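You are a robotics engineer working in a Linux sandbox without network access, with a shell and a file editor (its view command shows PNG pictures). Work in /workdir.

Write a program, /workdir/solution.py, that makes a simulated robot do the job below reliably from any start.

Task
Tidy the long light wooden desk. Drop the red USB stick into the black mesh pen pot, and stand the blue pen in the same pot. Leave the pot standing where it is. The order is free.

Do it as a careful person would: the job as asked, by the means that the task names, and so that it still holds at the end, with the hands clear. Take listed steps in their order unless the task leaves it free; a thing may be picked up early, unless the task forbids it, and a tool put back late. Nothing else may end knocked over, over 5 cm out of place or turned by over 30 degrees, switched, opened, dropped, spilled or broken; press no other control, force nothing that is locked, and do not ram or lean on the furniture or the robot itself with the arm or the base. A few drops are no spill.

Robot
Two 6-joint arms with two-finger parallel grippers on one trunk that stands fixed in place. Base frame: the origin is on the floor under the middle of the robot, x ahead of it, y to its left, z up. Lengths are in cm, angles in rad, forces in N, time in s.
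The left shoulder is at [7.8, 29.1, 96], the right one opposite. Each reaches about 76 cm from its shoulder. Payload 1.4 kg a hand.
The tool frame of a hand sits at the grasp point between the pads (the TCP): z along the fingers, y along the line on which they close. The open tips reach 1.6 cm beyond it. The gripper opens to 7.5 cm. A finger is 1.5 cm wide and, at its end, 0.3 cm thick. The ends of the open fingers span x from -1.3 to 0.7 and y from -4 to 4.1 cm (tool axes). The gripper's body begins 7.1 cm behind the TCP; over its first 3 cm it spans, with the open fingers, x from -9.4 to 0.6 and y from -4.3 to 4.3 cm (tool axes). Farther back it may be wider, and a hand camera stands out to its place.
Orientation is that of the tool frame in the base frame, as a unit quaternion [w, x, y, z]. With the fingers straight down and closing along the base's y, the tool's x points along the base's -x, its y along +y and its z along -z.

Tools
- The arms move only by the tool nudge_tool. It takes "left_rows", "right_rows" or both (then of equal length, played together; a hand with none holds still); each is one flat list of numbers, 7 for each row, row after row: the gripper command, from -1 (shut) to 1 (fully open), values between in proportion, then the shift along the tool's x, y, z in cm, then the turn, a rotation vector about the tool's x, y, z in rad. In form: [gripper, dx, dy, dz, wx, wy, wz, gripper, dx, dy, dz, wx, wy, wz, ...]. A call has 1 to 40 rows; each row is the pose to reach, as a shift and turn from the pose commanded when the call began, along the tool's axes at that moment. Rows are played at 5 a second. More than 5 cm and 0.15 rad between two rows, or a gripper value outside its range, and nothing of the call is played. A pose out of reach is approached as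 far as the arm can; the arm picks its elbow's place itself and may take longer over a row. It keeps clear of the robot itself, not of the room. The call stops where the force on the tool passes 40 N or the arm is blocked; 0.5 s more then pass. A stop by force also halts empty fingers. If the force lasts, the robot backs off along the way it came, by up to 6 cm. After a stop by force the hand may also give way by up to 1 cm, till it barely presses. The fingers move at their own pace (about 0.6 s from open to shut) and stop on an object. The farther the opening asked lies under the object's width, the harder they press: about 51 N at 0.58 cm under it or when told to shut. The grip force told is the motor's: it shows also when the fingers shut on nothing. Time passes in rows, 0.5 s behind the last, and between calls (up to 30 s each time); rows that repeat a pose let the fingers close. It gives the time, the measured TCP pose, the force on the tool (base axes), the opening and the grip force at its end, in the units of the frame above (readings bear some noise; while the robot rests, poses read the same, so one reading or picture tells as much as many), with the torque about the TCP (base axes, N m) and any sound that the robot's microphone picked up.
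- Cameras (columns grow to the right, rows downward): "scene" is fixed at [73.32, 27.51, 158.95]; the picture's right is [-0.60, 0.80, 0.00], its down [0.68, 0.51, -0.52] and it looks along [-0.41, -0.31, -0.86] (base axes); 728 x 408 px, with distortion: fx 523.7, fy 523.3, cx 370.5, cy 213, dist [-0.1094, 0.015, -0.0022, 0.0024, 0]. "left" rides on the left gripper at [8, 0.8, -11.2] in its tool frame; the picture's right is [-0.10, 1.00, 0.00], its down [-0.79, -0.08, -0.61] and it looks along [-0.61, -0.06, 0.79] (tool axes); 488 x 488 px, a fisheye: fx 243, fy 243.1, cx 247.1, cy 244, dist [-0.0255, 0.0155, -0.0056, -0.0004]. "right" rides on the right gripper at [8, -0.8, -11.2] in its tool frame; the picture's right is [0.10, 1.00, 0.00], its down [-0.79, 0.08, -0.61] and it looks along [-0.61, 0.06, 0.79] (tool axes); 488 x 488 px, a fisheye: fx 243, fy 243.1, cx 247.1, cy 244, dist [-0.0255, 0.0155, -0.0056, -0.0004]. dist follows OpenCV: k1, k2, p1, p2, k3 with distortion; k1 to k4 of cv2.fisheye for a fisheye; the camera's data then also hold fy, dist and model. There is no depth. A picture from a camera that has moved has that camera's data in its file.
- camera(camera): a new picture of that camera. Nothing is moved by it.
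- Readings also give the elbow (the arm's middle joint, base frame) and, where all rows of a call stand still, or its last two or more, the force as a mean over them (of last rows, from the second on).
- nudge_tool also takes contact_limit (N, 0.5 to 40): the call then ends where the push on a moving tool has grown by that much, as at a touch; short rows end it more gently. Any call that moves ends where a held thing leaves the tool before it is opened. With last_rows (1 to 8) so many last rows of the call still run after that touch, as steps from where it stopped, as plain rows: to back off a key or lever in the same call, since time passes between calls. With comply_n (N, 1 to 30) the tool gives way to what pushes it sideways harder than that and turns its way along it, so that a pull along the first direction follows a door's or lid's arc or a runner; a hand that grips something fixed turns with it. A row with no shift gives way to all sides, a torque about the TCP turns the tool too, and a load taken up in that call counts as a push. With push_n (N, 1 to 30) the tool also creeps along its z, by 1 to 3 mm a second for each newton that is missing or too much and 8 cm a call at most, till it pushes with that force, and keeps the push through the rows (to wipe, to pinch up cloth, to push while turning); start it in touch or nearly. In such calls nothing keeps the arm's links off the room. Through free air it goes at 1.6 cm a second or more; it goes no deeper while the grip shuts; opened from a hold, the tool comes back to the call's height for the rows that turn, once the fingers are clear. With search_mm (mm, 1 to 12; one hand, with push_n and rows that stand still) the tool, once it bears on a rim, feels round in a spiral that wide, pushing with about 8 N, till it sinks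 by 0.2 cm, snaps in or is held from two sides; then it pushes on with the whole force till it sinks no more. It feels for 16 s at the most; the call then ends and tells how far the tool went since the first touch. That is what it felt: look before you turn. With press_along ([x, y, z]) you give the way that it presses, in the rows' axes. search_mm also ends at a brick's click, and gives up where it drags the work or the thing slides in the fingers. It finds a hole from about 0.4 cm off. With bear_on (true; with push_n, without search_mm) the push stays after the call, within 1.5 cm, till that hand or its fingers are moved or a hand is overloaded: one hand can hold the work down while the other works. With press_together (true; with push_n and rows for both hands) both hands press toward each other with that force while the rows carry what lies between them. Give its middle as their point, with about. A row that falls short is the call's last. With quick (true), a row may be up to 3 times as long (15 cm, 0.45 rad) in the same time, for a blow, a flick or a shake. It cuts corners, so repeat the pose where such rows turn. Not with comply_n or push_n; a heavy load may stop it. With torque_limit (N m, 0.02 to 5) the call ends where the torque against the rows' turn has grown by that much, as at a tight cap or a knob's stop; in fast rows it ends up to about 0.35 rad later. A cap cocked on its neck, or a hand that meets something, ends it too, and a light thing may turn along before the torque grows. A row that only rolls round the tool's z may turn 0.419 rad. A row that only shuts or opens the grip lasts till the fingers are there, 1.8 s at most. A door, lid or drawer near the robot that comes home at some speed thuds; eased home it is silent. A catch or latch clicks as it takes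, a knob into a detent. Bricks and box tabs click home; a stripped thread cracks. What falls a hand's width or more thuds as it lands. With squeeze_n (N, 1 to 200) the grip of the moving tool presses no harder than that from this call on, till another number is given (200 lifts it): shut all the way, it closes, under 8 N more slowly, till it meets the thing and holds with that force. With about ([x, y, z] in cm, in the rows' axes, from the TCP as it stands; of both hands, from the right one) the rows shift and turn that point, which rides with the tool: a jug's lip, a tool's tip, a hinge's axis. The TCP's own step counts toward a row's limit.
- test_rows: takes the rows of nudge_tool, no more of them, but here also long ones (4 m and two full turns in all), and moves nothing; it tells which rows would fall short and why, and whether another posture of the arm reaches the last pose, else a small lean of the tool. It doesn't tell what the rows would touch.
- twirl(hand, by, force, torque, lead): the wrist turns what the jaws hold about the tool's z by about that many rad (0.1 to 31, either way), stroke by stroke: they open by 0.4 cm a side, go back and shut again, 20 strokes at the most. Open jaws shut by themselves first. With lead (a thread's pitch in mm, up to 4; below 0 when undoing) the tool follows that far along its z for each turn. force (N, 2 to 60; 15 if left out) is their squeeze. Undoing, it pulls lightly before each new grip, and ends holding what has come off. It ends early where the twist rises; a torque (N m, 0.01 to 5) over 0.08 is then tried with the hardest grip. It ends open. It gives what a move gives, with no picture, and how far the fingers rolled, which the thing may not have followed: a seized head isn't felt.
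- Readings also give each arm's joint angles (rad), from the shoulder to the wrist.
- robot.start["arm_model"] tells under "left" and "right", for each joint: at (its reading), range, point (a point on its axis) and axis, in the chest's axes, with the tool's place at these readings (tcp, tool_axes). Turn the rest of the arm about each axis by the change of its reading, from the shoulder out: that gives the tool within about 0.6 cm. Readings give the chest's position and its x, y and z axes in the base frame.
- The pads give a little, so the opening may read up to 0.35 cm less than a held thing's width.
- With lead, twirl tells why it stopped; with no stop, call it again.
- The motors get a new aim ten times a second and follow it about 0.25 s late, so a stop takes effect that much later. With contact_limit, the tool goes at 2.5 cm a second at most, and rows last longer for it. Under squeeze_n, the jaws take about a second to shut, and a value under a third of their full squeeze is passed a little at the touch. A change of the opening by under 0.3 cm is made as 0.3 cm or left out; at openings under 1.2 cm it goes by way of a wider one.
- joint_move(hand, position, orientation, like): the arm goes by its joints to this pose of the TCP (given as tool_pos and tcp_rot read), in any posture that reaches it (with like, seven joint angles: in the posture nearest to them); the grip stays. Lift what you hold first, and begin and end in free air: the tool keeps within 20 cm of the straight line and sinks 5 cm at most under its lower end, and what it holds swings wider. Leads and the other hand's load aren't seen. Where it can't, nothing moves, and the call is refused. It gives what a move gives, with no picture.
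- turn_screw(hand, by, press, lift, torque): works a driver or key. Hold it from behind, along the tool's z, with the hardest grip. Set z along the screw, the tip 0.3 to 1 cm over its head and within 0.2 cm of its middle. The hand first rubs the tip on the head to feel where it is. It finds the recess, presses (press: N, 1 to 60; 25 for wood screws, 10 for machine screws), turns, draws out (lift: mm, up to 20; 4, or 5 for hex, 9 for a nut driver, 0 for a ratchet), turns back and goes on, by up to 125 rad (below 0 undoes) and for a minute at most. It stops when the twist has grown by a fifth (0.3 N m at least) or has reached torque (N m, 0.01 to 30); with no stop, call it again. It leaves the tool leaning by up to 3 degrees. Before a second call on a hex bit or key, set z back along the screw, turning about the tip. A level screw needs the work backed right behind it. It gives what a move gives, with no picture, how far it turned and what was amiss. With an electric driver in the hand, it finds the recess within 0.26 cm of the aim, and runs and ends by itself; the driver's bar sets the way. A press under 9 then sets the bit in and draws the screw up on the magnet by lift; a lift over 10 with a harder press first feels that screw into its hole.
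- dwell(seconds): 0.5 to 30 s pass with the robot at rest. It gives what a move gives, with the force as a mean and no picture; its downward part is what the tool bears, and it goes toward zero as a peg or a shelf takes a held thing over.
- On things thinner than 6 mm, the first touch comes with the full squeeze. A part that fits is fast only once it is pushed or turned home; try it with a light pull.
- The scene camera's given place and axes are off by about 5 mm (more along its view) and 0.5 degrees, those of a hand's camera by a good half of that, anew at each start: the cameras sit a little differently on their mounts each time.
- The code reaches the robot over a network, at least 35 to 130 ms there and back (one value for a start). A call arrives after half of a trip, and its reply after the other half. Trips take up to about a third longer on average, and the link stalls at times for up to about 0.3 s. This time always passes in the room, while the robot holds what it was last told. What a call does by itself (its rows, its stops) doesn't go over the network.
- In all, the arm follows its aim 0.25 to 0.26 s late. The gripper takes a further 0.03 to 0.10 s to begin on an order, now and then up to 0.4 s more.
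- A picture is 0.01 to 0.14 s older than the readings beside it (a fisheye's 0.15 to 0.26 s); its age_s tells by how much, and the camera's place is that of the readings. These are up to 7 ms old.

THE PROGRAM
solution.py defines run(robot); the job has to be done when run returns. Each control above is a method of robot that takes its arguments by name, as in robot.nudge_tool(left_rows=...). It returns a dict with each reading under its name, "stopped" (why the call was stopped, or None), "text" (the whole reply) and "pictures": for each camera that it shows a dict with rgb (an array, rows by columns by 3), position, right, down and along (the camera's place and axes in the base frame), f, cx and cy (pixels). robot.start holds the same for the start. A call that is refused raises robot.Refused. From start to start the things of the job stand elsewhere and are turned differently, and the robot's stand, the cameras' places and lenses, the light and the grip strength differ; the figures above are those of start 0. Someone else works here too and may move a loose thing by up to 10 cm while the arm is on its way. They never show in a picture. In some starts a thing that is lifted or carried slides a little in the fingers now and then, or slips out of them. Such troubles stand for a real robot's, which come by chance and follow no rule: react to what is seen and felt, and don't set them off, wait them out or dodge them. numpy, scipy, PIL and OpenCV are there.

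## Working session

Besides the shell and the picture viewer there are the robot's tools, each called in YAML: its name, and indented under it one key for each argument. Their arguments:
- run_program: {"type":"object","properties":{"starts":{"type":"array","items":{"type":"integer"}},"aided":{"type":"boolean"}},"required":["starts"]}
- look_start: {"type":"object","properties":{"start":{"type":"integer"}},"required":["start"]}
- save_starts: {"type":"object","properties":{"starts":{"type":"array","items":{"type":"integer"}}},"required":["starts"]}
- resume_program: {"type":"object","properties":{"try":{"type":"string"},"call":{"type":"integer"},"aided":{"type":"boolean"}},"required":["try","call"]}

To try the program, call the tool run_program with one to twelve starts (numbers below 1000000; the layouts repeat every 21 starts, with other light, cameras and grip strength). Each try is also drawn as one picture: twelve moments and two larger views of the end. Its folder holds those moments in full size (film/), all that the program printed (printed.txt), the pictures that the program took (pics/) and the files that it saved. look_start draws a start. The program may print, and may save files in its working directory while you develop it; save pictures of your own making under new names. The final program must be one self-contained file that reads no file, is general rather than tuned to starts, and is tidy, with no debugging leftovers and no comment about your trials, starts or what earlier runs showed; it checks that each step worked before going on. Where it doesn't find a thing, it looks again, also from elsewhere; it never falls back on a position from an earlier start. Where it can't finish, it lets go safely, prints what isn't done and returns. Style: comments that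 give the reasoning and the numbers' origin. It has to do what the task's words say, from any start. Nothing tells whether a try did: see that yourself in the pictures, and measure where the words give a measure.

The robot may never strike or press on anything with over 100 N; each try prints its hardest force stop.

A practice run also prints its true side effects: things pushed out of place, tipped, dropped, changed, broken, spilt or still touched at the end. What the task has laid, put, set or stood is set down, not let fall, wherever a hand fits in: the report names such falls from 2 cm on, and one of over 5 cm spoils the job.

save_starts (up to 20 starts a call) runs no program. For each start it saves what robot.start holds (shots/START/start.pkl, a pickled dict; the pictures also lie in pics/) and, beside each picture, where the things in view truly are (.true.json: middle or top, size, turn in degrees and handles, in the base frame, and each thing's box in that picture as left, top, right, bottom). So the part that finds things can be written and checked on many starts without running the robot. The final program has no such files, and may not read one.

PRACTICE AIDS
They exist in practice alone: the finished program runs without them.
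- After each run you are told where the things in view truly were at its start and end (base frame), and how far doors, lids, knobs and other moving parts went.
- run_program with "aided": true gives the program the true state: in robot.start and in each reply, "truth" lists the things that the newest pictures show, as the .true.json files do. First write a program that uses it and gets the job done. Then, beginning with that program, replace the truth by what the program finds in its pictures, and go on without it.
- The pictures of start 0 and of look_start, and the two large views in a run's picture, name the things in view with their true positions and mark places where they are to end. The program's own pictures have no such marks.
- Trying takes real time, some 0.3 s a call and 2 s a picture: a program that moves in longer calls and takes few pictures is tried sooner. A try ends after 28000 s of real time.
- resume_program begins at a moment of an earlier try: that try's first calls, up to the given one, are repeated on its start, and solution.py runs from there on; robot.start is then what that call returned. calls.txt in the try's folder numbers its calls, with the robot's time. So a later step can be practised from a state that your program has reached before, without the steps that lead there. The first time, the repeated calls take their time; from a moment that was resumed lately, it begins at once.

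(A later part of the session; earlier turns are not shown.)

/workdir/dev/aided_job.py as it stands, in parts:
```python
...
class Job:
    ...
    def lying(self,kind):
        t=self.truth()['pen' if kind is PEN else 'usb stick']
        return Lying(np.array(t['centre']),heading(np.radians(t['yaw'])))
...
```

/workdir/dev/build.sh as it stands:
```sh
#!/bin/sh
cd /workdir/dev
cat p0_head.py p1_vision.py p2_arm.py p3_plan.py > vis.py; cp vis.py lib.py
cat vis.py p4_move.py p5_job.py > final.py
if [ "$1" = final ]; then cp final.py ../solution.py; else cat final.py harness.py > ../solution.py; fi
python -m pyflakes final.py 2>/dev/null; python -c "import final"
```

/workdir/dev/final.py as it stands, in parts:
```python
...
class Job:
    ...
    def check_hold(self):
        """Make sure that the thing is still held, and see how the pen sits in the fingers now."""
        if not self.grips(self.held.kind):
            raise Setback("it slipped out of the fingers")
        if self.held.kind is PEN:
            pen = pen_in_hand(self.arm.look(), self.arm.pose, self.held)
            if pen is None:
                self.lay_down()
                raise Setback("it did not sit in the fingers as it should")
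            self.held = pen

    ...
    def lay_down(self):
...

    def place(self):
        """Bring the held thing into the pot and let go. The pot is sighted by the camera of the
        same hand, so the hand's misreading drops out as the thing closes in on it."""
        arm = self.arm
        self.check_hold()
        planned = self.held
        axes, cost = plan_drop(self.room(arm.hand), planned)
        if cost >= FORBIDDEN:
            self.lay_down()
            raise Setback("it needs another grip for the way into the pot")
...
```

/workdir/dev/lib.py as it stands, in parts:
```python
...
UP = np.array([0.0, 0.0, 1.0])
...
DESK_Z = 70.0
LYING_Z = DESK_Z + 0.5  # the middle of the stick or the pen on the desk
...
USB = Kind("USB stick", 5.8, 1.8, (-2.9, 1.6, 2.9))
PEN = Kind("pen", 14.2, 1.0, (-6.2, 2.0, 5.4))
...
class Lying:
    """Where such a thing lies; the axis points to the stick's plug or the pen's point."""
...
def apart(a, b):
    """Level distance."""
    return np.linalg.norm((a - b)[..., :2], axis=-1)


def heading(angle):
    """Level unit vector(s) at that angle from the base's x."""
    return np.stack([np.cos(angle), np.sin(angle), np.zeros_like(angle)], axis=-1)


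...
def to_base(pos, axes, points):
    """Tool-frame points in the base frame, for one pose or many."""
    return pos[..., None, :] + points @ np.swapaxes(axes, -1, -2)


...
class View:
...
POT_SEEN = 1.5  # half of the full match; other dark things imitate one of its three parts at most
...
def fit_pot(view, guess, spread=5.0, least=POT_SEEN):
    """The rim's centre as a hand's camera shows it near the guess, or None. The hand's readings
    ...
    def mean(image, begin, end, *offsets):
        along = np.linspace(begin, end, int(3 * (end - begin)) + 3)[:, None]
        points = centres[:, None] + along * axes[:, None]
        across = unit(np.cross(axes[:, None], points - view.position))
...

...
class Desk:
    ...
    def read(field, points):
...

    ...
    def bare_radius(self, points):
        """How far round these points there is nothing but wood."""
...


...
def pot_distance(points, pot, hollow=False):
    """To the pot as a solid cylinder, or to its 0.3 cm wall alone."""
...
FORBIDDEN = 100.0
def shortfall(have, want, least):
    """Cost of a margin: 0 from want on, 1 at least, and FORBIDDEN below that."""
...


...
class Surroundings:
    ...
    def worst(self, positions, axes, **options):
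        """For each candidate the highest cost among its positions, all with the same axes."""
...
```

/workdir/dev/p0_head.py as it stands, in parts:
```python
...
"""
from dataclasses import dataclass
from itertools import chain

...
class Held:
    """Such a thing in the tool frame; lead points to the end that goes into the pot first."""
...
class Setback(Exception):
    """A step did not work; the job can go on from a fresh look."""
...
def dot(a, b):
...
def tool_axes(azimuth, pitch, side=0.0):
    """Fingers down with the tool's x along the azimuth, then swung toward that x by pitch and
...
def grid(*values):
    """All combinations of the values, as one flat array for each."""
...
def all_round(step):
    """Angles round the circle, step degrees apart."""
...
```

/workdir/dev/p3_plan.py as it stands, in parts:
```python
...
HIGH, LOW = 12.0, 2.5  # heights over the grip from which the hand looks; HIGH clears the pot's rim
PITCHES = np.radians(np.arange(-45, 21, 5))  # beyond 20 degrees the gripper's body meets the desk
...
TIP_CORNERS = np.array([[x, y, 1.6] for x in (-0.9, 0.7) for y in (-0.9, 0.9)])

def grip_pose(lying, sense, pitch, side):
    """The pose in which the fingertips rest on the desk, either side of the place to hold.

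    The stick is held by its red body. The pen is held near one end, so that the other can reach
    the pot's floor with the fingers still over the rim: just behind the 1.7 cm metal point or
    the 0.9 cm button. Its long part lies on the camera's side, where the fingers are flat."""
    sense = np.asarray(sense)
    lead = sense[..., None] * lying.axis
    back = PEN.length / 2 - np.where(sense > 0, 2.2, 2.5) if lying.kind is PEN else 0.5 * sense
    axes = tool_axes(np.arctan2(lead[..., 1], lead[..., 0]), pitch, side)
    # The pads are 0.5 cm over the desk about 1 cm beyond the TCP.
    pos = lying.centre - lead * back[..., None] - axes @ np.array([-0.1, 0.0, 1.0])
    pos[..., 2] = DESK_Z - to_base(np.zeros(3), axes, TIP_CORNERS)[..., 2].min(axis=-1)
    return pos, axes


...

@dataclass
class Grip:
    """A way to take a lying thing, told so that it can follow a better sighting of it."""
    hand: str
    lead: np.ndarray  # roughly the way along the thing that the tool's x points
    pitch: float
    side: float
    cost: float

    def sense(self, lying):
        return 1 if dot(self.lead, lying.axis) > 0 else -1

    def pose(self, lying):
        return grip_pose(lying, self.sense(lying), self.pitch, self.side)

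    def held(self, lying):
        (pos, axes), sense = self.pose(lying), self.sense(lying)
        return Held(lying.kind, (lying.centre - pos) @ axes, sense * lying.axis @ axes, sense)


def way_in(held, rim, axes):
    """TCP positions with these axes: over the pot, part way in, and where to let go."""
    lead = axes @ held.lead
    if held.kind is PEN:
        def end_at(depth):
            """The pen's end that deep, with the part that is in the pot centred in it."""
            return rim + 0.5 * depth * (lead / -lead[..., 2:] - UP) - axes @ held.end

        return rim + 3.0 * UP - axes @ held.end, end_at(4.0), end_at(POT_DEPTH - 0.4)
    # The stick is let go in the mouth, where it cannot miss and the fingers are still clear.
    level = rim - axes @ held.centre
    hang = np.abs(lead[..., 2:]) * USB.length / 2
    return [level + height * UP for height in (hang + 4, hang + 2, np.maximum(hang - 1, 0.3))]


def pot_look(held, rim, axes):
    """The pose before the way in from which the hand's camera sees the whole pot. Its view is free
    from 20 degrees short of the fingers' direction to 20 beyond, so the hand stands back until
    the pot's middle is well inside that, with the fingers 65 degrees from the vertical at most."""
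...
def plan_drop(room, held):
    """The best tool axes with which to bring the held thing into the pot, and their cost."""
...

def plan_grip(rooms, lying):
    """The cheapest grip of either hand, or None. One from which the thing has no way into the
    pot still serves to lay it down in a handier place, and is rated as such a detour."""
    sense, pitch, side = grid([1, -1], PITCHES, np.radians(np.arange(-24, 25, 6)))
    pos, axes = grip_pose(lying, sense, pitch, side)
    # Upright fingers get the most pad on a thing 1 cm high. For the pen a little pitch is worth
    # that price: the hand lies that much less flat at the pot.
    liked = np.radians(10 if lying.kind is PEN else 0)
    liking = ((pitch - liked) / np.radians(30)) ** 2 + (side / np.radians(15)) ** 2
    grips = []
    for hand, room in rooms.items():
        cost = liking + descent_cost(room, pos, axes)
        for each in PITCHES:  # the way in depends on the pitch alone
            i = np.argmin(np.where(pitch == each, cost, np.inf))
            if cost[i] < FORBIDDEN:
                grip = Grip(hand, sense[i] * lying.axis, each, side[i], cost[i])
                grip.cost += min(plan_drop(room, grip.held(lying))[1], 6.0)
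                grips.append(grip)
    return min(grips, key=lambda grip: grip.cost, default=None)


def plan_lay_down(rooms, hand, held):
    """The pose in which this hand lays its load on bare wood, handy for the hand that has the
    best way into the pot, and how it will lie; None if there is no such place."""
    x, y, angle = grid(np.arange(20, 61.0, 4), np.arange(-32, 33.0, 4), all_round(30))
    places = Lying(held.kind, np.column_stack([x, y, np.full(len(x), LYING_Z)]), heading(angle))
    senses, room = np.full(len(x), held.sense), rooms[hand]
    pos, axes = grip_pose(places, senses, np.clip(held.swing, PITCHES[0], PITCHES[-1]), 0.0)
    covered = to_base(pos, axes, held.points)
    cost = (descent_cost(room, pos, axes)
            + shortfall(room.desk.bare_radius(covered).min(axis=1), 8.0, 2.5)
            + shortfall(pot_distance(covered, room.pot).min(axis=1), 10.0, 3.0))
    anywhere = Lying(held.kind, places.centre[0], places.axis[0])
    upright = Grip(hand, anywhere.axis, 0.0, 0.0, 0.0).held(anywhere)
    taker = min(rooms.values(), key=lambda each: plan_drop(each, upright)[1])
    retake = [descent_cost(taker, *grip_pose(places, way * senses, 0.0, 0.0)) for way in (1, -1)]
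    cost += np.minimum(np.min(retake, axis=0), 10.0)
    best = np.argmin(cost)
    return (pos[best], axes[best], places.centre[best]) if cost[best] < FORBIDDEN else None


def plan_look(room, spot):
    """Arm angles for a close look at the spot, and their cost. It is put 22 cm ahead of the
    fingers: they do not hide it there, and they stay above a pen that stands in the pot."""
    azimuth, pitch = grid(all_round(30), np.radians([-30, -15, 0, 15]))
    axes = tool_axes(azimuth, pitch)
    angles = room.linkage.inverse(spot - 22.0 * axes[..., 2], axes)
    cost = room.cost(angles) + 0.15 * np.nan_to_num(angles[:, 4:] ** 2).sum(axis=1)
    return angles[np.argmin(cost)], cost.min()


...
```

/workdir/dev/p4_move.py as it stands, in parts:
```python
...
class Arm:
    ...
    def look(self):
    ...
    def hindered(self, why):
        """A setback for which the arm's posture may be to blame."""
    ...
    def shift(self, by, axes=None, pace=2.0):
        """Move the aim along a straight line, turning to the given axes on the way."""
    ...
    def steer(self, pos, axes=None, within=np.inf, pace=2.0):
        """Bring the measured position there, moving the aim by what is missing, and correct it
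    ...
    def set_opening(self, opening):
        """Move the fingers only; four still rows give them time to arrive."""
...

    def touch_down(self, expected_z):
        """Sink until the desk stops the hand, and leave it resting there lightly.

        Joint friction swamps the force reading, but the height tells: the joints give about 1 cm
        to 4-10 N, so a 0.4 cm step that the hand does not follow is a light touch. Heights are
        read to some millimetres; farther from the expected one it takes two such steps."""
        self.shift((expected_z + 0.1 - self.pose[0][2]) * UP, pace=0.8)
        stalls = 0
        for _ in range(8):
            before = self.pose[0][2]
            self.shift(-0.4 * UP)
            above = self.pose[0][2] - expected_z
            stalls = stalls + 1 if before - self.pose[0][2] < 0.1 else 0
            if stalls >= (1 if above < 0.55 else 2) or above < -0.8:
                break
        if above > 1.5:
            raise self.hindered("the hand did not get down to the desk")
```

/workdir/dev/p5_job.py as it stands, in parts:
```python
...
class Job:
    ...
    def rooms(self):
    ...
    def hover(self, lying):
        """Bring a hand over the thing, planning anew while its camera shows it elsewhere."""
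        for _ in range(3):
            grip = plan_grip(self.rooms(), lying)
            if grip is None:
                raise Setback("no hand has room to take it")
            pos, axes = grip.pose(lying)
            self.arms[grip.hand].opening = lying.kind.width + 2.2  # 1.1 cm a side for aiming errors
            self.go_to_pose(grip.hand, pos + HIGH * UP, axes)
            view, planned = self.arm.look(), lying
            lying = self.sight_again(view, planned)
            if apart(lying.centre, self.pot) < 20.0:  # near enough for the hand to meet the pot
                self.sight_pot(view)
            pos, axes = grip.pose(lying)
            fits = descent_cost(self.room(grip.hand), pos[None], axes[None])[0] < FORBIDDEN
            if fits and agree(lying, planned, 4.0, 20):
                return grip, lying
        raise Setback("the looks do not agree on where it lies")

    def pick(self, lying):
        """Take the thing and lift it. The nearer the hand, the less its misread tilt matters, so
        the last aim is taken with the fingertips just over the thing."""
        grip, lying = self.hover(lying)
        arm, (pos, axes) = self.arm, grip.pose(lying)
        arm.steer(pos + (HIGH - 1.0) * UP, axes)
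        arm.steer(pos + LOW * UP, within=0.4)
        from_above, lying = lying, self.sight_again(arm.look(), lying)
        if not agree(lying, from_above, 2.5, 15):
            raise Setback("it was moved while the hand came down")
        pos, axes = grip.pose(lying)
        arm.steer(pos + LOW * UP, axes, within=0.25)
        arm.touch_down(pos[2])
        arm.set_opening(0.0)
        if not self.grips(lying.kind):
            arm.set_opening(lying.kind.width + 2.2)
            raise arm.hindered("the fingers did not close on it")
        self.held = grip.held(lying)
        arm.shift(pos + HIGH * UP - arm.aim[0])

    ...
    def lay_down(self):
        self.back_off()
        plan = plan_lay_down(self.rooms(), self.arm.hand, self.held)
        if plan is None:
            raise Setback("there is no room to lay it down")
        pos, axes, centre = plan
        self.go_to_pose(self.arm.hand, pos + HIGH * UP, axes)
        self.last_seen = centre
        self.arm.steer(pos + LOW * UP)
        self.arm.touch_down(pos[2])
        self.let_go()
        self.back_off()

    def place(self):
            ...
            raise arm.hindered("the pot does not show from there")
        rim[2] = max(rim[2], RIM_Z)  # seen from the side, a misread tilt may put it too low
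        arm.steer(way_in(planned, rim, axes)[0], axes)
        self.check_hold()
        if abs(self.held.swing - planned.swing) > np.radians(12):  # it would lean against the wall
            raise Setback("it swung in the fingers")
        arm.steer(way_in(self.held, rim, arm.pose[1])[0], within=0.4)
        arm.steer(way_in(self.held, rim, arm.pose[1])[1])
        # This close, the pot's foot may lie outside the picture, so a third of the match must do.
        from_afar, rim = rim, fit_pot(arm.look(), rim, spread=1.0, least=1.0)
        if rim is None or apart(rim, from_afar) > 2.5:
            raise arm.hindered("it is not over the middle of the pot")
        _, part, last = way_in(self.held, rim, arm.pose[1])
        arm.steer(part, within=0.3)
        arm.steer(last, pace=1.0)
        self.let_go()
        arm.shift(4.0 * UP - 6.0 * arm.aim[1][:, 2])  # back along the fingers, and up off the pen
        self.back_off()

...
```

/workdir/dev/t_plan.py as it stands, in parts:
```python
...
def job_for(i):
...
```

View /workdir/pics/h.png

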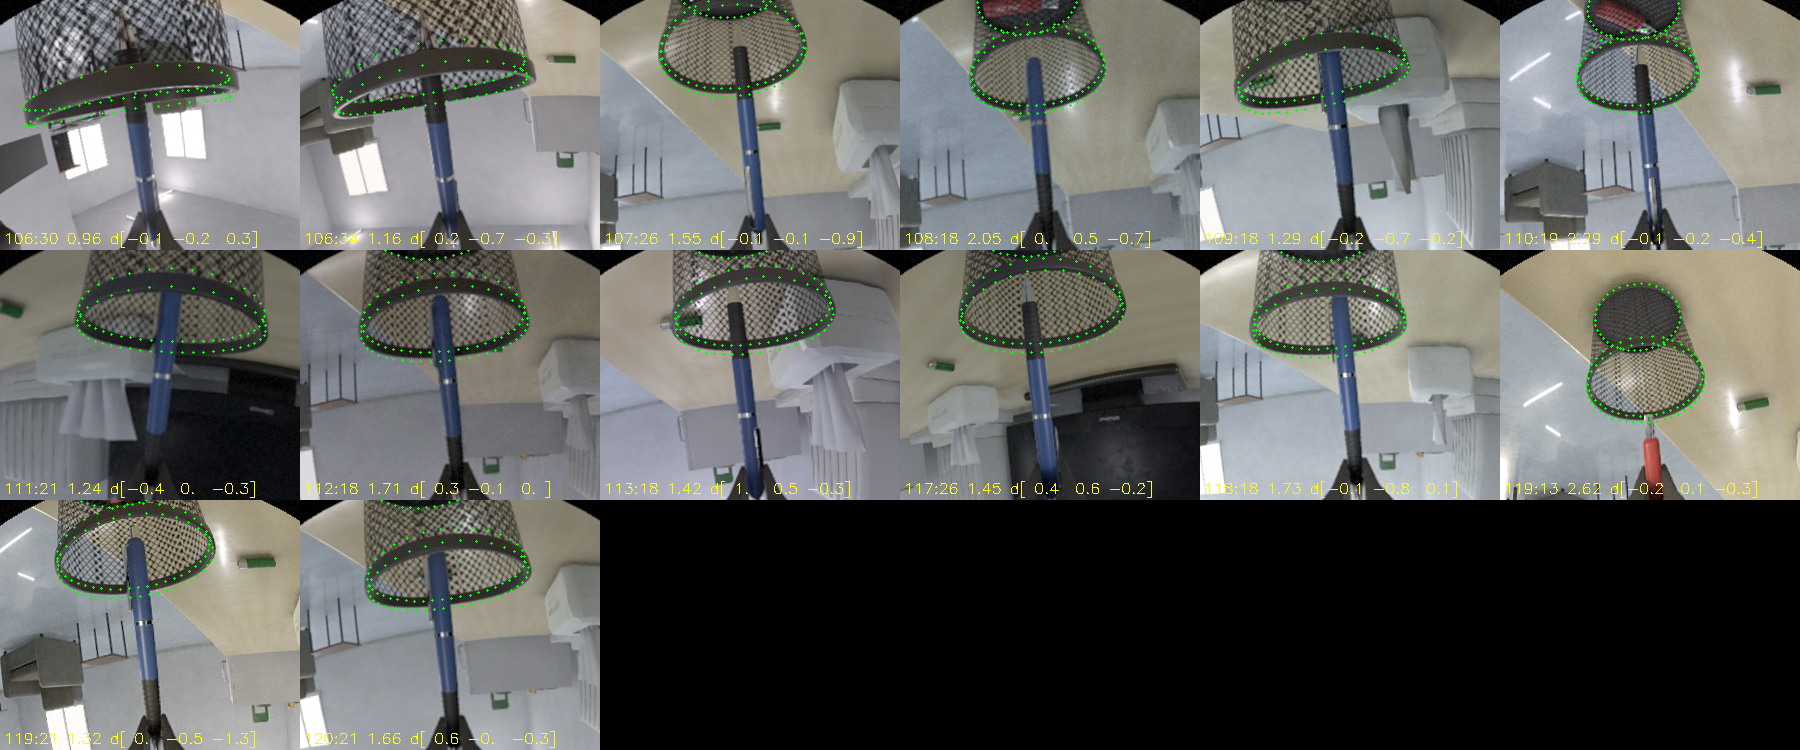

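```bash
cd /workdir/dev; python - <<'E'
def sub(f,a,b):
    s=open(f).read(); assert s.count(a)==1,(f,a,s.count(a)); open(f,'w').write(s.replace(a,b))
s=open('p4_move.py').read(); i=s.index('    def touch_down')
open('p4_move.py','w').write(s[:i]+'''    def sink(self, lowest):
        """Go down in steps until something stops the hand, or to the lowest height.

        Joint friction swamps the force reading, but the height tells: the joints give about 1 cm
        to 4-10 N, so two steps of 0.4 cm that the hand does not follow are a light touch."""
        stalls = 0
        for _ in range(10):
            before = self.pose[0][2]
            if stalls == 2 or before < lowest:
                return
            self.shift(-0.4 * UP)
            stalls = stalls + 1 if before - self.pose[0][2] < 0.1 else 0

    def touch_down(self, expected_z):
        """Rest the fingertips on the desk. Heights are read to some millimetres, and tilted open
        fingers touch up to 0.7 cm early."""
        above = self.pose[0][2] - expected_z
        if above > 1.0:
            self.shift((0.5 - above) * UP, pace=0.8)
        self.sink(expected_z - 0.8)
        if self.pose[0][2] > expected_z + 1.5:
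            raise self.hindered("the hand did not get down to the desk")
''')
sub('p3_plan.py','''    # The pads are 0.5 cm over the desk about 1 cm beyond the TCP.
    pos = lying.centre - lead * back[..., None] - axes @ np.array([-0.1, 0.0, 1.0])
    pos[..., 2] = DESK_Z - to_base(np.zeros(3), axes, TIP_CORNERS)[..., 2].min(axis=-1)
    return pos, axes
''','''    height = DESK_Z - to_base(np.zeros(3), axes, TIP_CORNERS)[..., 2].min(axis=-1)
    fingers = axes[..., 2]
    depth = (height - LYING_Z) / -fingers[..., 2]  # of the thing's middle, along the fingers
    return lying.centre - lead * back[..., None] - fingers * depth[..., None], axes
''')
sub('p3_plan.py','''    # Upright fingers get the most pad on a thing 1 cm high. For the pen a little pitch is worth
    # that price: the hand lies that much less flat at the pot.
    liked = np.radians(10 if lying.kind is PEN else 0)
    liking = ((pitch - liked) / np.radians(30)) ** 2 + (side / np.radians(15)) ** 2
''','''    # Upright fingers get the most pad on a thing 1 cm high; tilted sideways by 24 degrees, they
    # reach only 0.2 cm past its middle. For the pen a little pitch is worth its price: the hand
    # lies that much less flat at the pot.
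    liked = np.radians(10 if lying.kind is PEN else 0)
    liking = (((pitch - liked) / np.radians(30)) ** 2
              + (side / np.radians(15)) ** 2 + (side / np.radians(20)) ** 4)
''')
sub('p3_plan.py','min(plan_drop(room, grip.held(lying))[1], 6.0)','min(plan_drop(room, grip.held(lying))[1], 4.0)')
sub('p5_job.py','''        arm.touch_down(pos[2])
        arm.set_opening(0.0)
''','''        arm.touch_down(pos[2])
        if abs(grip.side) > np.radians(10):  # the lower finger leaves the desk as it closes
            arm.set_opening(lying.kind.width + 0.6)
            arm.touch_down(pos[2])
        arm.set_opening(0.0)
''')
sub('p5_job.py','''        # This close, the pot's foot may lie outside the picture, so a third of the match must do.
        from_afar, rim = rim, fit_pot(arm.look(), rim, spread=1.0, least=1.0)
''','''        # This close, the pot's foot may lie outside the picture and the rim show edge-on.
        from_afar, rim = rim, fit_pot(arm.look(), rim, spread=1.0, least=POT_SEEN / 2)
''')
sub('p5_job.py','''        arm.steer(last, pace=1.0)
''','''        arm.steer(last + (1.5 if self.held.kind is PEN else 0.0) * UP, pace=1.0)
        if self.held.kind is PEN:  # it may meet the stick, up to 1.8 cm high, before the floor
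            arm.sink(last[2] + 0.2)
''')
E
./build.sh
cat > t_moved.py <<'E'
from t_plan import *
from multiprocessing import Pool
def f(i):
    j,T=job_for(i); rs=j.rooms(); rng=np.random.default_rng(i); out=[]
    for k,n in ((USB,'usb stick'),(PEN,'pen')):
        c=0
        while c<12:
            ly=Lying(k,np.array(T[n]['centre'])+rng.uniform(5,10)*heading(rng.uniform(0,6.3)),heading(np.radians(T[n]['yaw']+rng.uniform(-30,30))))
            pts=ly.centre+np.outer(np.linspace(-.5,.5,9)*k.length,ly.axis)
            if (apart(pts,j.pot)<4+k.width/2+.5).any(): continue
            if (j.desk.bare_radius(pts)<=0).mean()>.3: continue
            c+=1; g=plan_grip(rs,ly)
            out.append((i,k.name,ly.centre[:2].round(1).tolist(),round(float(np.degrees(np.arctan2(ly.axis[1],ly.axis[0])))),round(float(apart(pts,j.pot).min()),1),None if g is None else (g.hand[0],round(float(g.cost),1),round(np.degrees(g.pitch)),round(np.degrees(g.side)))))
    return out
if __name__=='__main__':
    R=sum(Pool().map(f,range(21)),[])
    for k in(USB,PEN):
        rs=[r for r in R if r[1]==k.name]; print(k.name,len(rs),'none',sum(r[5] is None for r in rs),'>4',sum(r[5] is not None and r[5][1]>4 for r in rs))
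        for r in rs:
            if r[5] is None or r[5][1]>6: print('  ',r)
E
OMP_NUM_THREADS=1 python t_moved.py
```

```text
USB stick 252 none 3 >4 13
   (8, 'USB stick', [61.0, -9.8], -31, 7.3, None)
   (10, 'USB stick', [62.0, -3.7], -24, 7.2, ('r', 7.2, -20, -24))
   (11, 'USB stick', [62.7, -8.1], -24, 16.3, ('r', 7.5, -15, -24))
   (11, 'USB stick', [63.3, -8.3], -23, 16.9, ('r', 7.4, -15, -24))
   (11, 'USB stick', [62.0, -4.2], -26, 14.6, None)
   (15, 'USB stick', [50.3, -5.2], 14, 6.1, ('r', 6.2, -5, -24))
   (15, 'USB stick', [45.8, -10.4], 45, 6.3, ('r', 6.6, -15, -24))
   (15, 'USB stick', [57.1, -6.3], -11, 12.8, None)
pen 252 none 11 >4 14
   (1, 'pen', [58.4, 11.9], 125, 29.7, ('l', 6.1, -30, -6))
   (1, 'pen', [61.2, 7.4], 146, 27.9, ('l', 7.2, -40, 0))
   (3, 'pen', [27.2, -0.3], -12, 7.1, ('l', 7.6, -15, 24))
   (3, 'pen', [16.2, 13.0], -9, 24.5, None)
   (3, 'pen', [21.7, 1.8], -20, 12.3, ('l', 6.2, 0, 24))
   (3, 'pen', [25.8, -1.3], -35, 7.5, ('r', 9.5, -25, 18))
   (3, 'pen', [27.4, 2.6], -30, 8.1, ('l', 6.8, -25, 6))
   (5, 'pen', [12.4, 12.5], 136, 27.6, None)
   (5, 'pen', [13.0, 9.5], 102, 26.9, None)
   (5, 'pen', [12.3, 11.7], 101, 28.8, None)
   (5, 'pen', [14.6, 15.6], 136, 28.3, None)
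   (12, 'pen', [63.1, 18.9], 143, 21.9, ('l', 6.7, -35, -6))
   (12, 'pen', [70.3, 10.0], 91, 17.8, None)
   (12, 'pen', [55.8, 6.9], 112, 5.6, None)
   (12, 'pen', [67.7, 9.5], 135, 17.8, ('l', 10.8, -45, -18))
   (12, 'pen', [71.2, 10.5], 100, 20.0, None)
   (13, 'pen', [17.8, 8.6], 16, 14.0, None)
   (16, 'pen', [21.2, 14.6], -55, 10.2, None)
   (18, 'pen', [24.1, -6.2], -15, 5.7, None)
```

```bash
cd /workdir/dev; python - <<'E'
def sub(f,a,b):
    s=open(f).read(); assert s.count(a)==1,(f,a,s.count(a)); open(f,'w').write(s.replace(a,b))
s=open('p3_plan.py').read()
i=s.index('def grip_pose'); j=s.index('def way_in')
s=s[:i]+'''@dataclass
class Grip:
    """A way to take a lying thing (or arrays of such ways), told so that it can follow a better
    sighting of the thing.

    The stick is held by its red body. The pen is held near one end, so that the other can reach
    the pot's floor with the fingers still over the rim: just behind the 1.7 cm metal point or
    the 0.9 cm button. Its long part lies on the camera's side, where the fingers are flat."""
    lead: np.ndarray  # roughly the way along the thing that the tool's x points
    pitch: float = 0.0
    side: float = 0.0
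    skew: float = 0.0  # the closing fingers turn the thing by this much
    slide: float = 0.0  # from the usual place to hold, along lead

    def sense(self, lying):
        return np.sign(dot(self.lead, lying.axis))

    def pose(self, lying):
        """The pose in which the fingertips rest on the desk, either side of the place to hold."""
        sense = self.sense(lying)
        lead = sense[..., None] * lying.axis
        back = PEN.length / 2 - np.where(sense > 0, 2.2, 2.5) if lying.kind is PEN else 0.5 * sense
        spot = lying.centre + lead * (self.slide - back)[..., None]
        axes = tool_axes(np.arctan2(lead[..., 1], lead[..., 0]) + self.skew, self.pitch, self.side)
        height = DESK_Z - to_base(np.zeros(3), axes, TIP_CORNERS)[..., 2].min(axis=-1)
        fingers = axes[..., 2]
        return spot + fingers * ((height - LYING_Z) / fingers[..., 2])[..., None], axes

    def held(self, lying):
        (pos, axes), sense = replace(self, skew=0.0).pose(lying), self.sense(lying)
        return Held(lying.kind, (lying.centre - pos) @ axes, sense * lying.axis @ axes, sense)


def descent_cost(room, pos, axes):
    return room.worst([pos + height * UP for height in (0, LOW, HIGH / 2, HIGH)], axes)


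'''+s[j:]
i=s.index('def plan_grip'); j=s.index('def plan_look')
s=s[:i]+'''def plan_grip(rooms, lying):
    """The hand and its cheapest grip. One from which the thing has no way into the pot still
    serves to lay it down in a handier place, and is rated as such a detour."""
    detour = 4.0
    slides = [0.0, 4.8, 9.6] if lying.kind is PEN else [0.0]  # the pen's middle and its other end
    sense, *ways = grid([1, -1], PITCHES, np.radians(np.arange(-24, 25, 6)), np.radians([0, -20, 20]), slides)
    every = Grip(np.outer(sense, lying.axis), *ways)
    # Upright fingers get the most pad on a thing 1 cm high; tilted sideways by 24 degrees, they
    # reach only 0.2 cm past its middle. For the pen a little pitch is worth its price: the hand
    # lies that much less flat at the pot.
    liked = np.radians(10 if lying.kind is PEN else 0)
    liking = (((every.pitch - liked) / np.radians(30)) ** 2 + (every.skew / np.radians(15)) ** 2
              + (every.side / np.radians(15)) ** 2 + (every.side / np.radians(20)) ** 4)
    choices = []
    for hand, room in rooms.items():
        cost = liking + descent_cost(room, *every.pose(lying))
        for pitch, slide in product(PITCHES, slides):  # the way in depends on these alone
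            i = np.argmin(np.where((every.pitch == pitch) & (every.slide == slide), cost, np.inf))
            if cost[i] < FORBIDDEN:
                grip = Grip(every.lead[i], *(way[i] for way in ways))
                onward = detour if slide else min(plan_drop(room, grip.held(lying))[1], detour)
                choices.append((cost[i] + onward, hand, grip))
    if not choices:
        raise Setback("no hand has room to take it")
    return min(choices, key=lambda choice: choice[0])[1:]


def plan_lay_down(rooms, hand, held):
    """The pose in which this hand lays its load on bare wood, handy for the hand that has the
    best way into the pot."""
    x, y, angle = grid(np.arange(20, 61.0, 4), np.arange(-32, 33.0, 4), all_round(30))
    places = Lying(held.kind, np.column_stack([x, y, np.full(len(x), LYING_Z)]), heading(angle))
    room = rooms[hand]
    pos, axes = Grip(held.sense * places.axis, np.clip(held.swing, PITCHES[0], PITCHES[-1])).pose(places)
    covered = to_base(pos, axes, held.points)
    cost = (descent_cost(room, pos, axes)
            + shortfall(room.desk.bare_radius(covered).min(axis=1), 8.0, 2.5)
            + shortfall(pot_distance(covered, room.pot).min(axis=1), 10.0, 3.0))
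    anywhere = Lying(held.kind, places.centre[0], places.axis[0])
    taker = min(rooms.values(), key=lambda each: plan_drop(each, Grip(anywhere.axis).held(anywhere))[1])
    laid = Lying(held.kind, covered.mean(axis=1), places.axis)
    retake = [descent_cost(taker, *Grip(way * laid.axis).pose(laid)) for way in (1, -1)]
    cost += np.minimum(np.min(retake, axis=0), 10.0)  # out of its reach, a second detour will do
    best = np.argmin(cost)
    if cost[best] >= FORBIDDEN:
        raise Setback("there is no room to lay it down")
    return pos[best], axes[best]


'''+s[j:]
open('p3_plan.py','w').write(s)
sub('p0_head.py','from dataclasses import dataclass\nfrom itertools import chain','from dataclasses import dataclass, replace\nfrom itertools import chain, product')
sub('p5_job.py','''            grip = plan_grip(self.rooms(), lying)
            if grip is None:
                raise Setback("no hand has room to take it")
''','''            hand, grip = plan_grip(self.rooms(), lying)
''')
sub('p5_job.py','''        plan = plan_lay_down(self.rooms(), self.arm.hand, self.held)
        if plan is None:
            raise Setback("there is no room to lay it down")
        pos, axes, centre = plan
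''','''        pos, axes = plan_lay_down(self.rooms(), self.arm.hand, self.held)
''')
sub('p5_job.py','self.last_seen = centre','self.last_seen = pos + axes @ self.held.centre')
s=open('p5_job.py').read().replace('grip.hand','hand'); open('p5_job.py','w').write(s)
s=open('t_moved.py').read()
s=s.replace("c+=1; g=plan_grip(rs,ly)","c+=1\n            try: h,g=plan_grip(rs,ly); cost=descent_cost(rs[h],*[a[None] for a in g.pose(ly)])[0]; dr=plan_drop(rs[h],g.held(ly))[1]\n            except Setback: g=None")
s=s.replace("(g.hand[0],round(float(g.cost),1),round(np.degrees(g.pitch)),round(np.degrees(g.side)))","(h[0],round(float(cost),1),round(float(dr),1),round(np.degrees(g.pitch)),round(np.degrees(g.side)),round(np.degrees(g.skew)),float(g.slide))")
s=s.replace("r[5][1]>6","r[5][1]>1.5 or r[5][2]>100 or abs(r[5][4])>20").replace("'>4',sum(r[5] is not None and r[5][1]>4 for r in rs)","'skew',sum(r[5] is not None and r[5][5]!=0 for r in rs)")
open('t_moved.py','w').write(s)
s=open('t_plan.py').read(); i=s.index("if __name__")
open('t_plan.py','w').write(s[:i]+'''if __name__=='__main__':
  for i in range(21):
    j,T=job_for(i); rs=j.rooms(); t=time.time(); o=[]
    for k,n in ((USB,'usb stick'),(PEN,'pen')):
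        ly=Lying(k,np.array(T[n]['centre']),heading(np.radians(T[n]['yaw'])))
        h,g=plan_grip(rs,ly); ax,c=plan_drop(rs[h],g.held(ly)); dc=descent_cost(rs[h],*[a[None] for a in g.pose(ly)])[0]
        o.append(f"{h[0]} s{g.sense(ly):.0f} p{np.degrees(g.pitch):.0f} sd{np.degrees(g.side):.0f} sk{np.degrees(g.skew):.0f} sl{g.slide} c{dc:.2f} (drop {c:.2f} tilt {np.degrees(np.arccos(-ax[2,2])):.0f})")
    t1=time.time(); p=plan_lay_down(rs,h,g.held(ly))
    print(i,' | '.join(o),f'{t1-t:.1f}s lay',p[0].round(1))
''')
E
./build.sh; python t_plan.py;  OMP_NUM_THREADS=1 python t_moved.py
```

```text
0 r s-1 p5 sd0 sk0 sl0.0 c0.00 (drop 0.28 tilt 40) | l s-1 p-5 sd-6 sk0 sl0.0 c0.05 (drop 0.00 tilt 80) 1.3s lay [31.9  5.8 71.7]
1 r s-1 p-5 sd6 sk0 sl0.0 c0.92 (drop 0.37 tilt 40) | r s-1 p5 sd18 sk0 sl0.0 c0.20 (drop 0.02 tilt 70) 0.9s lay [32.1  9.6 71.7]
2 r s-1 p-15 sd0 sk0 sl0.0 c0.21 (drop 0.47 tilt 30) | l s1 p10 sd0 sk0 sl0.0 c0.02 (drop 0.00 tilt 65) 1.1s lay [32.4 29.4 71.7]
3 r s-1 p5 sd-6 sk0 sl0.0 c0.20 (drop 0.28 tilt 40) | l s-1 p15 sd0 sk0 sl0.0 c0.00 (drop 0.00 tilt 60) 1.4s lay [28.  19.1 71.8]
4 r s1 p5 sd0 sk0 sl0.0 c0.02 (drop 0.33 tilt 50) | l s-1 p0 sd0 sk0 sl0.0 c0.05 (drop 0.16 tilt 80) 0.9s lay [32.   9.7 71.6]
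5 l s-1 p5 sd6 sk0 sl0.0 c0.31 (drop 0.28 tilt 40) | l s1 p10 sd6 sk0 sl0.0 c0.19 (drop 0.00 tilt 65) 1.5s lay [30.6 15.6 71.7]
6 r s1 p-15 sd0 sk0 sl0.0 c0.00 (drop 0.44 tilt 40) | r s-1 p5 sd6 sk0 sl0.0 c0.04 (drop 0.00 tilt 70) 1.3s lay [42.4  3.9 71.7]
7 r s-1 p-5 sd0 sk0 sl0.0 c0.00 (drop 0.37 tilt 40) | l s-1 p5 sd0 sk0 sl0.0 c0.02 (drop 0.00 tilt 70) 1.4s lay [28.  20.7 71.7]
8 r s-1 p-20 sd-6 sk0 sl0.0 c0.60 (drop 0.55 tilt 40) | l s1 p10 sd0 sk0 sl0.0 c0.00 (drop 0.06 tilt 65) 1.1s lay [32.4  1.4 71.7]
9 r s-1 p10 sd0 sk0 sl0.0 c0.08 (drop 0.24 tilt 40) | l s-1 p0 sd0 sk0 sl0.0 c0.02 (drop 0.00 tilt 75) 1.1s lay [32.  -2.3 71.6]
10 r s1 p20 sd0 sk0 sl0.0 c0.70 (drop 0.37 tilt 50) | r s-1 p10 sd0 sk0 sl0.0 c0.00 (drop 0.36 tilt 70) 1.1s lay [30.4 -4.2 71.7]
11 r s1 p10 sd6 sk0 sl0.0 c0.50 (drop 0.24 tilt 40) | l s1 p10 sd0 sk0 sl0.0 c0.00 (drop 0.00 tilt 65) 1.3s lay [26.6 20.4 71.7]
12 r s-1 p-15 sd-6 sk0 sl0.0 c0.30 (drop 0.47 tilt 30) | l s-1 p5 sd6 sk-20 sl0.0 c0.36 (drop 0.00 tilt 70) 0.4s lay [49.6 36.1 71.7]
13 r s-1 p15 sd0 sk0 sl0.0 c0.07 (drop 0.20 tilt 40) | l s-1 p10 sd6 sk0 sl0.0 c0.71 (drop 0.01 tilt 65) 1.7s lay [52.   4.8 71.7]
14 l s1 p5 sd6 sk0 sl0.0 c0.06 (drop 0.28 tilt 40) | l s-1 p10 sd0 sk0 sl0.0 c0.00 (drop 0.01 tilt 65) 1.7s lay [42.4 19.8 71.7]
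15 r s-1 p-20 sd0 sk0 sl0.0 c0.13 (drop 0.49 tilt 30) | l s-1 p10 sd0 sk0 sl0.0 c0.00 (drop 0.00 tilt 65) 1.1s lay [35.8  5.6 71.7]
16 r s-1 p-25 sd0 sk0 sl0.0 c0.40 (drop 0.50 tilt 30) | l s1 p5 sd-12 sk0 sl0.0 c0.83 (drop 0.04 tilt 70) 1.3s lay [34.5 27.7 71.7]
17 r s1 p-5 sd0 sk0 sl0.0 c0.02 (drop 0.37 tilt 40) | l s1 p10 sd0 sk0 sl0.0 c0.00 (drop 0.00 tilt 65) 1.6s lay [28.  22.9 71.7]
18 r s1 p5 sd0 sk0 sl0.0 c0.00 (drop 0.34 tilt 40) | l s-1 p10 sd0 sk0 sl0.0 c0.00 (drop 0.00 tilt 65) 1.8s lay [30.4 20.2 71.7]
19 r s1 p0 sd-12 sk0 sl0.0 c0.02 (drop 0.32 tilt 40) | l s1 p0 sd0 sk0 sl0.0 c0.05 (drop 0.00 tilt 75) 1.2s lay [28.   3.1 71.6]
20 r s-1 p0 sd-6 sk0 sl0.0 c0.73 (drop 0.33 tilt 40) | l s-1 p0 sd0 sk0 sl0.0 c0.49 (drop 0.00 tilt 75) 0.9s lay [32.  34.3 71.6]
USB stick 252 none 0 skew 11
   (8, 'USB stick', [59.9, -23.0], -31, 17.9, ('r', 2.0, 0.5, -15, -6, 0, 0.0))
   (8, 'USB stick', [55.7, -11.0], -5, 6.4, ('r', 3.1, 0.4, -10, -18, 0, 0.0))
   (8, 'USB stick', [55.8, -12.0], -30, 6.2, ('r', 2.5, 0.3, 0, -12, 0, 0.0))
   (8, 'USB stick', [59.2, -12.8], -32, 8.2, ('r', 2.5, 0.4, -5, -18, 0, 0.0))
   (8, 'USB stick', [61.0, -9.8], -31, 7.3, ('r', 2.5, 0.5, -20, -18, 20, 0.0))
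   (10, 'USB stick', [60.8, -18.4], -43, 20.7, ('r', 1.7, 0.9, -25, -6, 0, 0.0))
   (10, 'USB stick', [60.7, -20.0], -49, 22.1, ('r', 1.7, 0.4, 20, 6, 0, 0.0))
   (10, 'USB stick', [62.0, -3.7], -24, 7.2, ('r', 1.4, 0.8, -20, -24, 0, 0.0))
   (15, 'USB stick', [45.8, -10.4], 45, 6.3, ('r', 1.3, 0.5, -15, -24, 0, 0.0))
   (16, 'USB stick', [55.4, 5.7], 26, 17.8, ('l', 1.6, 0.5, -25, 0, 0, 0.0))
   (16, 'USB stick', [57.1, 4.7], 42, 20.2, ('l', 1.8, 0.2, 10, -6, 0, 0.0))
   (16, 'USB stick', [59.5, -7.8], 42, 27.2, ('r', 1.6, 0.5, -25, 6, 0, 0.0))
   (20, 'USB stick', [64.0, -22.5], -55, 28.3, ('r', 1.8, 0.2, 15, 6, 0, 0.0))
pen 252 none 4 skew 19
   (1, 'pen', [55.9, 12.3], 144, 28.8, ('l', 0.2, 203.3, -5, 0, 0, 9.6))
   (1, 'pen', [58.4, 11.9], 125, 29.7, ('l', 2.1, 0.0, 10, 6, -20, 0.0))
   (1, 'pen', [61.2, 7.4], 146, 27.9, ('l', 0.1, 204.4, -20, 0, 0, 9.6))
   (3, 'pen', [27.2, -0.3], -12, 7.1, ('r', 0.2, 202.1, 15, 0, 0, 9.6))
   (3, 'pen', [25.8, -1.3], -35, 7.5, ('r', 0.3, 202.1, 5, 0, 0, 9.6))
   (3, 'pen', [27.4, 2.6], -30, 8.1, ('r', 0.0, 202.0, 10, 0, 0, 9.6))
   (5, 'pen', [12.4, 12.5], 136, 27.6, None)
   (5, 'pen', [13.0, 9.5], 102, 26.9, None)
   (5, 'pen', [12.3, 11.7], 101, 28.8, None)
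   (5, 'pen', [14.6, 15.6], 136, 28.3, None)
   (12, 'pen', [63.1, 18.9], 143, 21.9, ('l', 0.2, 203.2, -15, -6, 0, 9.6))
   (12, 'pen', [70.3, 10.0], 91, 17.8, ('l', 1.5, 425.1, -45, -18, 20, 4.8))
   (12, 'pen', [67.7, 9.5], 135, 17.8, ('l', 0.0, 416.4, -35, -6, 0, 9.6))
   (12, 'pen', [71.2, 10.5], 100, 20.0, ('l', 0.5, 423.5, -40, -18, 20, 9.6))
   (18, 'pen', [24.1, -6.2], -15, 5.7, ('r', 1.2, 202.4, 5, -12, 0, 9.6))
   (20, 'pen', [36.3, 28.9], 4, 26.0, ('l', 2.2, 0.0, 10, 0, 0, 0.0))
```

```bash
cd /workdir/dev; python - <<'E'
def sub(f,a,b):
    s=open(f).read(); assert s.count(a)==1,(f,a,s.count(a)); open(f,'w').write(s.replace(a,b))
sub('p5_job.py','''            if pen is None:
                self.lay_down()
                raise Setback("it did not sit in the fingers as it should")
''','''            if pen is None:
                self.regrip()
''')
sub('p5_job.py','''            self.lay_down()
            raise Setback("it needs another grip for the way into the pot")
''','''            self.regrip()
''')
sub('p5_job.py','''    def place(self):
''','''    def regrip(self):
        self.lay_down()
        raise Setback("it was laid down for a better grip")

    def place(self):
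''')
E
cat > inject1.py <<'E'

# fault injection: blind scene camera, forced detours
_View=View
def View(p):
    if p['model']!='fisheye': p=dict(p,rgb=np.full_like(p['rgb'],90))
    return _View(p)
_pg=plan_grip; _pd=plan_drop; _n={USB:0,PEN:0}; _force=[False]
def plan_drop(room,held):
    a,c=_pd(room,held)
    import sys
    if sys._getframe(1).f_code.co_name=='place' and held.kind is USB and _n[USB]==0: _n[USB]=1; return a,1e3
    return a,c
def plan_grip(rooms,lying):
    h,g=_pg(rooms,lying)
    if lying.kind is PEN and _n[PEN]<2:
        _n[PEN]+=1
        for g2 in (replace(g,slide=4.8 if _n[PEN]==1 else 9.6,skew=np.radians(20 if _n[PEN]==1 else 0)),replace(g,slide=4.8)):
            if descent_cost(rooms[h],*[a[None] for a in g2.pose(lying)])[0]<3: print('forced',g2.slide,g2.skew); return h,g2
    return h,g
E
./build.sh; cat final.py inject1.py harness.py > ../solution.py
```

```text
(no output)
```

run_program:
  starts: [126,127,128,130,138,144]

```text
start 126: the program ran to its end; ended at 183 s after 143 calls; force stops 0; side effects: none; picture: runs/012_start126/film.png
truly, at the start (base frame, cm): usb stick middle [45.0, -11.7, 70.4], turned 57.0 degrees; pen pot middle [54.7, 7.9, 74.9], turned 107.0 degrees; pen middle [36.2, 13.9, 70.5], turned -40.0 degrees
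truly, at the end (base frame, cm): usb stick middle [55.1, 7.4, 70.8], turned -39.0 degrees; pen pot middle [54.8, 7.9, 74.9], turned 107.0 degrees; pen middle [56.7, 6.1, 78.0], turned -50.0 degrees; pink plastic box middle [29.3, 60.5, 75.5], turned 53.0 degrees
The USB stick: it was laid down for a better grip.
The USB stick is in the pot.
forced 4.8 0.3490658503988659
The pen: it was laid down for a better grip.
forced 9.6 0.0
The pen: it was moved while the hand came down.
The pen is in the pot.

start 127: the program ran to its end; ended at 243 s after 163 calls; force stops 0; side effects: none; picture: runs/012_start127/film.png
truly, at the start (base frame, cm): usb stick middle [56.8, -26.3, 70.4], turned 45.0 degrees; pen pot middle [37.5, -10.0, 74.9], turned 11.0 degrees; pen middle [52.7, 3.9, 70.5], turned 126.0 degrees
truly, at the end (base frame, cm): usb stick middle [38.3, -10.7, 70.8], turned -145.0 degrees; pen pot middle [37.6, -10.1, 74.9], turned 11.0 degrees; pen middle [39.0, -12.3, 78.1], turned -59.0 degrees; pink plastic box middle [25.8, 56.9, 75.5], turned 53.0 degrees; thick old television middle [71.2, 29.2, 99.0], turned -40.0 degrees
The USB stick: it was laid down for a better grip.
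The USB stick is in the pot.
forced 4.8 0.3490658503988659
The pen: it was laid down for a better grip.
forced 9.6 0.0
The pen: it was laid down for a better grip.
The pen is in the pot.

start 128: the program ran to its end; ended at 499 s after 278 calls; force stops 0; side effects: none; picture: runs/012_start128/film.png
truly, at the start (base frame, cm): usb stick middle [55.9, -15.9, 70.4], turned 25.0 degrees; pen pot middle [42.1, -2.3, 74.9], turned 173.0 degrees; pen middle [33.3, 15.6, 70.5], turned -80.0 degrees; thick old television middle [67.7, 32.7, 99.0], turned -40.0 degrees
truly, at the end (base frame, cm): usb stick middle [16.1, 5.9, 70.4], turned 108.0 degrees; pen pot middle [42.1, -2.4, 74.9], turned 173.0 degrees; pen middle [42.8, -2.4, 76.3], turned 137.0 degrees; pink plastic box middle [22.3, 60.5, 75.5], turned 53.0 degrees; thick old television middle [68.1, 35.2, 99.0], turned -48.0 degrees
id not get through its move (stopped in row 5 (left hand): the arm was blocked (forearm on something outside); the commanded pose is now the measured one).
   [robot] 417.6 stops so far: 1
   [robot] 422.0 stops so far: 2
stopped in row 15 (left hand): the arm was blocked; the commanded pose is now the measured one
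The pen: the left arm did not get through its move (stopped in row 15 (left hand): the arm was blocked; the commanded pose is now the measured one).
   [robot] 424.9 stops so far: 2
   [robot] 428.6 stops so far: 3
stopped in row 12 (left hand): the arm was blocked (forearm on something outside); the commanded pose is now the measured one
The pen: the left arm did not get through its move (stopped in row 12 (left hand): the arm was blocked (forearm on something outside); the commanded pose is now the measured one).
   [robot] 431.3 stops so far: 3
   [robot] 436.2 stops so far: 4
stopped in row 18 (left hand): the arm was blocked; the commanded pose is now the measured one
The pen: the left arm did not get through its move (stopped in row 18 (left hand): the arm was blocked; the commanded pose is now the measured one).
   [robot] 439.5 stops so far: 4
   [robot] 443.7 stops so far: 5
stopped in row 14 (left hand): the arm was blocked (forearm on something outside); the commanded pose is now the measured one
The pen: the left arm did not get through its move (stopped in row 14 (left hand): the arm was blocked (forearm on something outside); the commanded pose is now the measured one).
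   [robot] 448.2 stops so far: 5
   [robot] 452.5 stops so far: 5
   [robot] 453.7 stops so far: 5
   [robot] 455.5 stops so far: 5
   [robot] 456.7 stops so far: 5
   [robot] 457.6 stops so far: 5
   [robot] 458.4 stops so far: 5
   [robot] 459.9 stops so far: 5
   [robot] 460.8 stops so far: 5
   [robot] 461.6 stops so far: 5
   [robot] 462.5 stops so far: 5
   [robot] 463.4 stops so far: 5
   [robot] 464.3 stops so far: 5
   [robot] 465.9 stops so far: 5
   [robot] 468.4 stops so far: 5
   [robot] 474.9 stops so far: 5
   [robot] 478.3 stops so far: 5
   [robot] 479.6 stops so far: 5
   [robot] 481.2 stops so far: 5
   [robot] 482.8 stops so far: 5
   [robot] 484.4 stops so far: 5
   [robot] 485.3 stops so far: 5
   [robot] 486.1 stops so far: 5
   [robot] 487.0 stops so far: 5
   [robot] 487.9 stops so far: 5
   [robot] 489.5 stops so far: 5
   [robot] 491.4 stops so far: 5
   [robot] 495.1 stops so far: 5
The pen is in the pot.
   [robot] 498.9 stops so far: 5

start 130: the program ran to its end; ended at 244 s after 168 calls; force stops 0; side effects: none; picture: runs/012_start130/film.png
truly, at the start (base frame, cm): usb stick middle [57.6, -26.2, 70.4], turned -69.0 degrees; pen pot middle [61.2, -3.0, 74.9], turned -98.0 degrees; pen middle [40.9, 2.6, 70.5], turned 15.0 degrees
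truly, at the end (base frame, cm): usb stick middle [61.7, -2.5, 70.8], turned 150.0 degrees; pen pot middle [61.3, -3.0, 74.9], turned -98.0 degrees; pen middle [61.8, -3.1, 76.2], turned 156.0 degrees; pink plastic box middle [29.4, 53.4, 75.5], turned 53.0 degrees
The USB stick: it was moved while the hand came down.
The USB stick: it was laid down for a better grip.
   [robot] 108.6 heard: thud
The USB stick is in the pot.
forced 4.8 0.3490658503988659
The pen: it was laid down for a better grip.
forced 4.8 0.0
The pen: it was laid down for a better grip.
The pen is in the pot.

start 138: the program ran to its end; ended at 242 s after 158 calls; force stops 0; side effects: none; picture: runs/012_start138/film.png
truly, at the start (base frame, cm): usb stick middle [56.3, -10.9, 70.4], turned -5.0 degrees; pen pot middle [53.0, -0.9, 74.9], turned -6.0 degrees; pen middle [62.0, 12.6, 70.5], turned 116.0 degrees
truly, at the end (base frame, cm): usb stick middle [52.9, -0.6, 70.8], turned -130.0 degrees; pen pot middle [53.0, -0.9, 74.9], turned -6.0 degrees; pen middle [53.4, -1.3, 76.2], turned 148.0 degrees
The USB stick: it was laid down for a better grip.
The USB stick is in the pot.
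   [robot] 131.6 stopped in row 7 (left hand): the held thing left the tool; the commanded pose is now the measured one
The pen: it slipped out of the fingers.
forced 4.8 0.0
The pen: it was laid down for a better grip.
The pen is in the pot.

start 144: the program ran to its end; ended at 168 s after 115 calls; force stops 0; side effects: none; picture: runs/012_start144/film.png
truly, at the start (base frame, cm): usb stick middle [44.3, -23.8, 70.4], turned -118.0 degrees; pen pot middle [32.3, -13.5, 74.9], turned -123.0 degrees; pen middle [24.7, -0.8, 70.5], turned 15.0 degrees; aa battery middle [35.3, -45.0, 70.7], turned 0.0 degrees; white paper tissue middle [52.4, -60.4, 81.7], its own corners [[54.3, -66.0, 75.2], [51.3, -54.8, 75.4], [51.1, -52.5, 88.1], [53.2, -68.2, 88.1]], 11% lying open
truly, at the end (base frame, cm): usb stick middle [32.4, -13.9, 70.8], turned 146.0 degrees; pen pot middle [32.3, -13.5, 74.9], turned -123.0 degrees; pen middle [33.8, -15.5, 78.1], turned -49.0 degrees; aa battery middle [35.3, -45.0, 70.7], turned 0.0 degrees; pink plastic box middle [63.5, 22.0, 75.5], turned 8.0 degrees; white paper tissue middle [52.4, -60.4, 81.7], its own corners [[54.3, -66.0, 75.2], [51.3, -54.8, 75.4], [51.1, -52.5, 88.1], [53.2, -68.2, 88.1]], 11% lying open
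The USB stick: it was moved while the hand came down.
The USB stick: it was laid down for a better grip.
   [robot] 116.5 heard: thud
The USB stick is in the pot.
The pen is in the pot.
```

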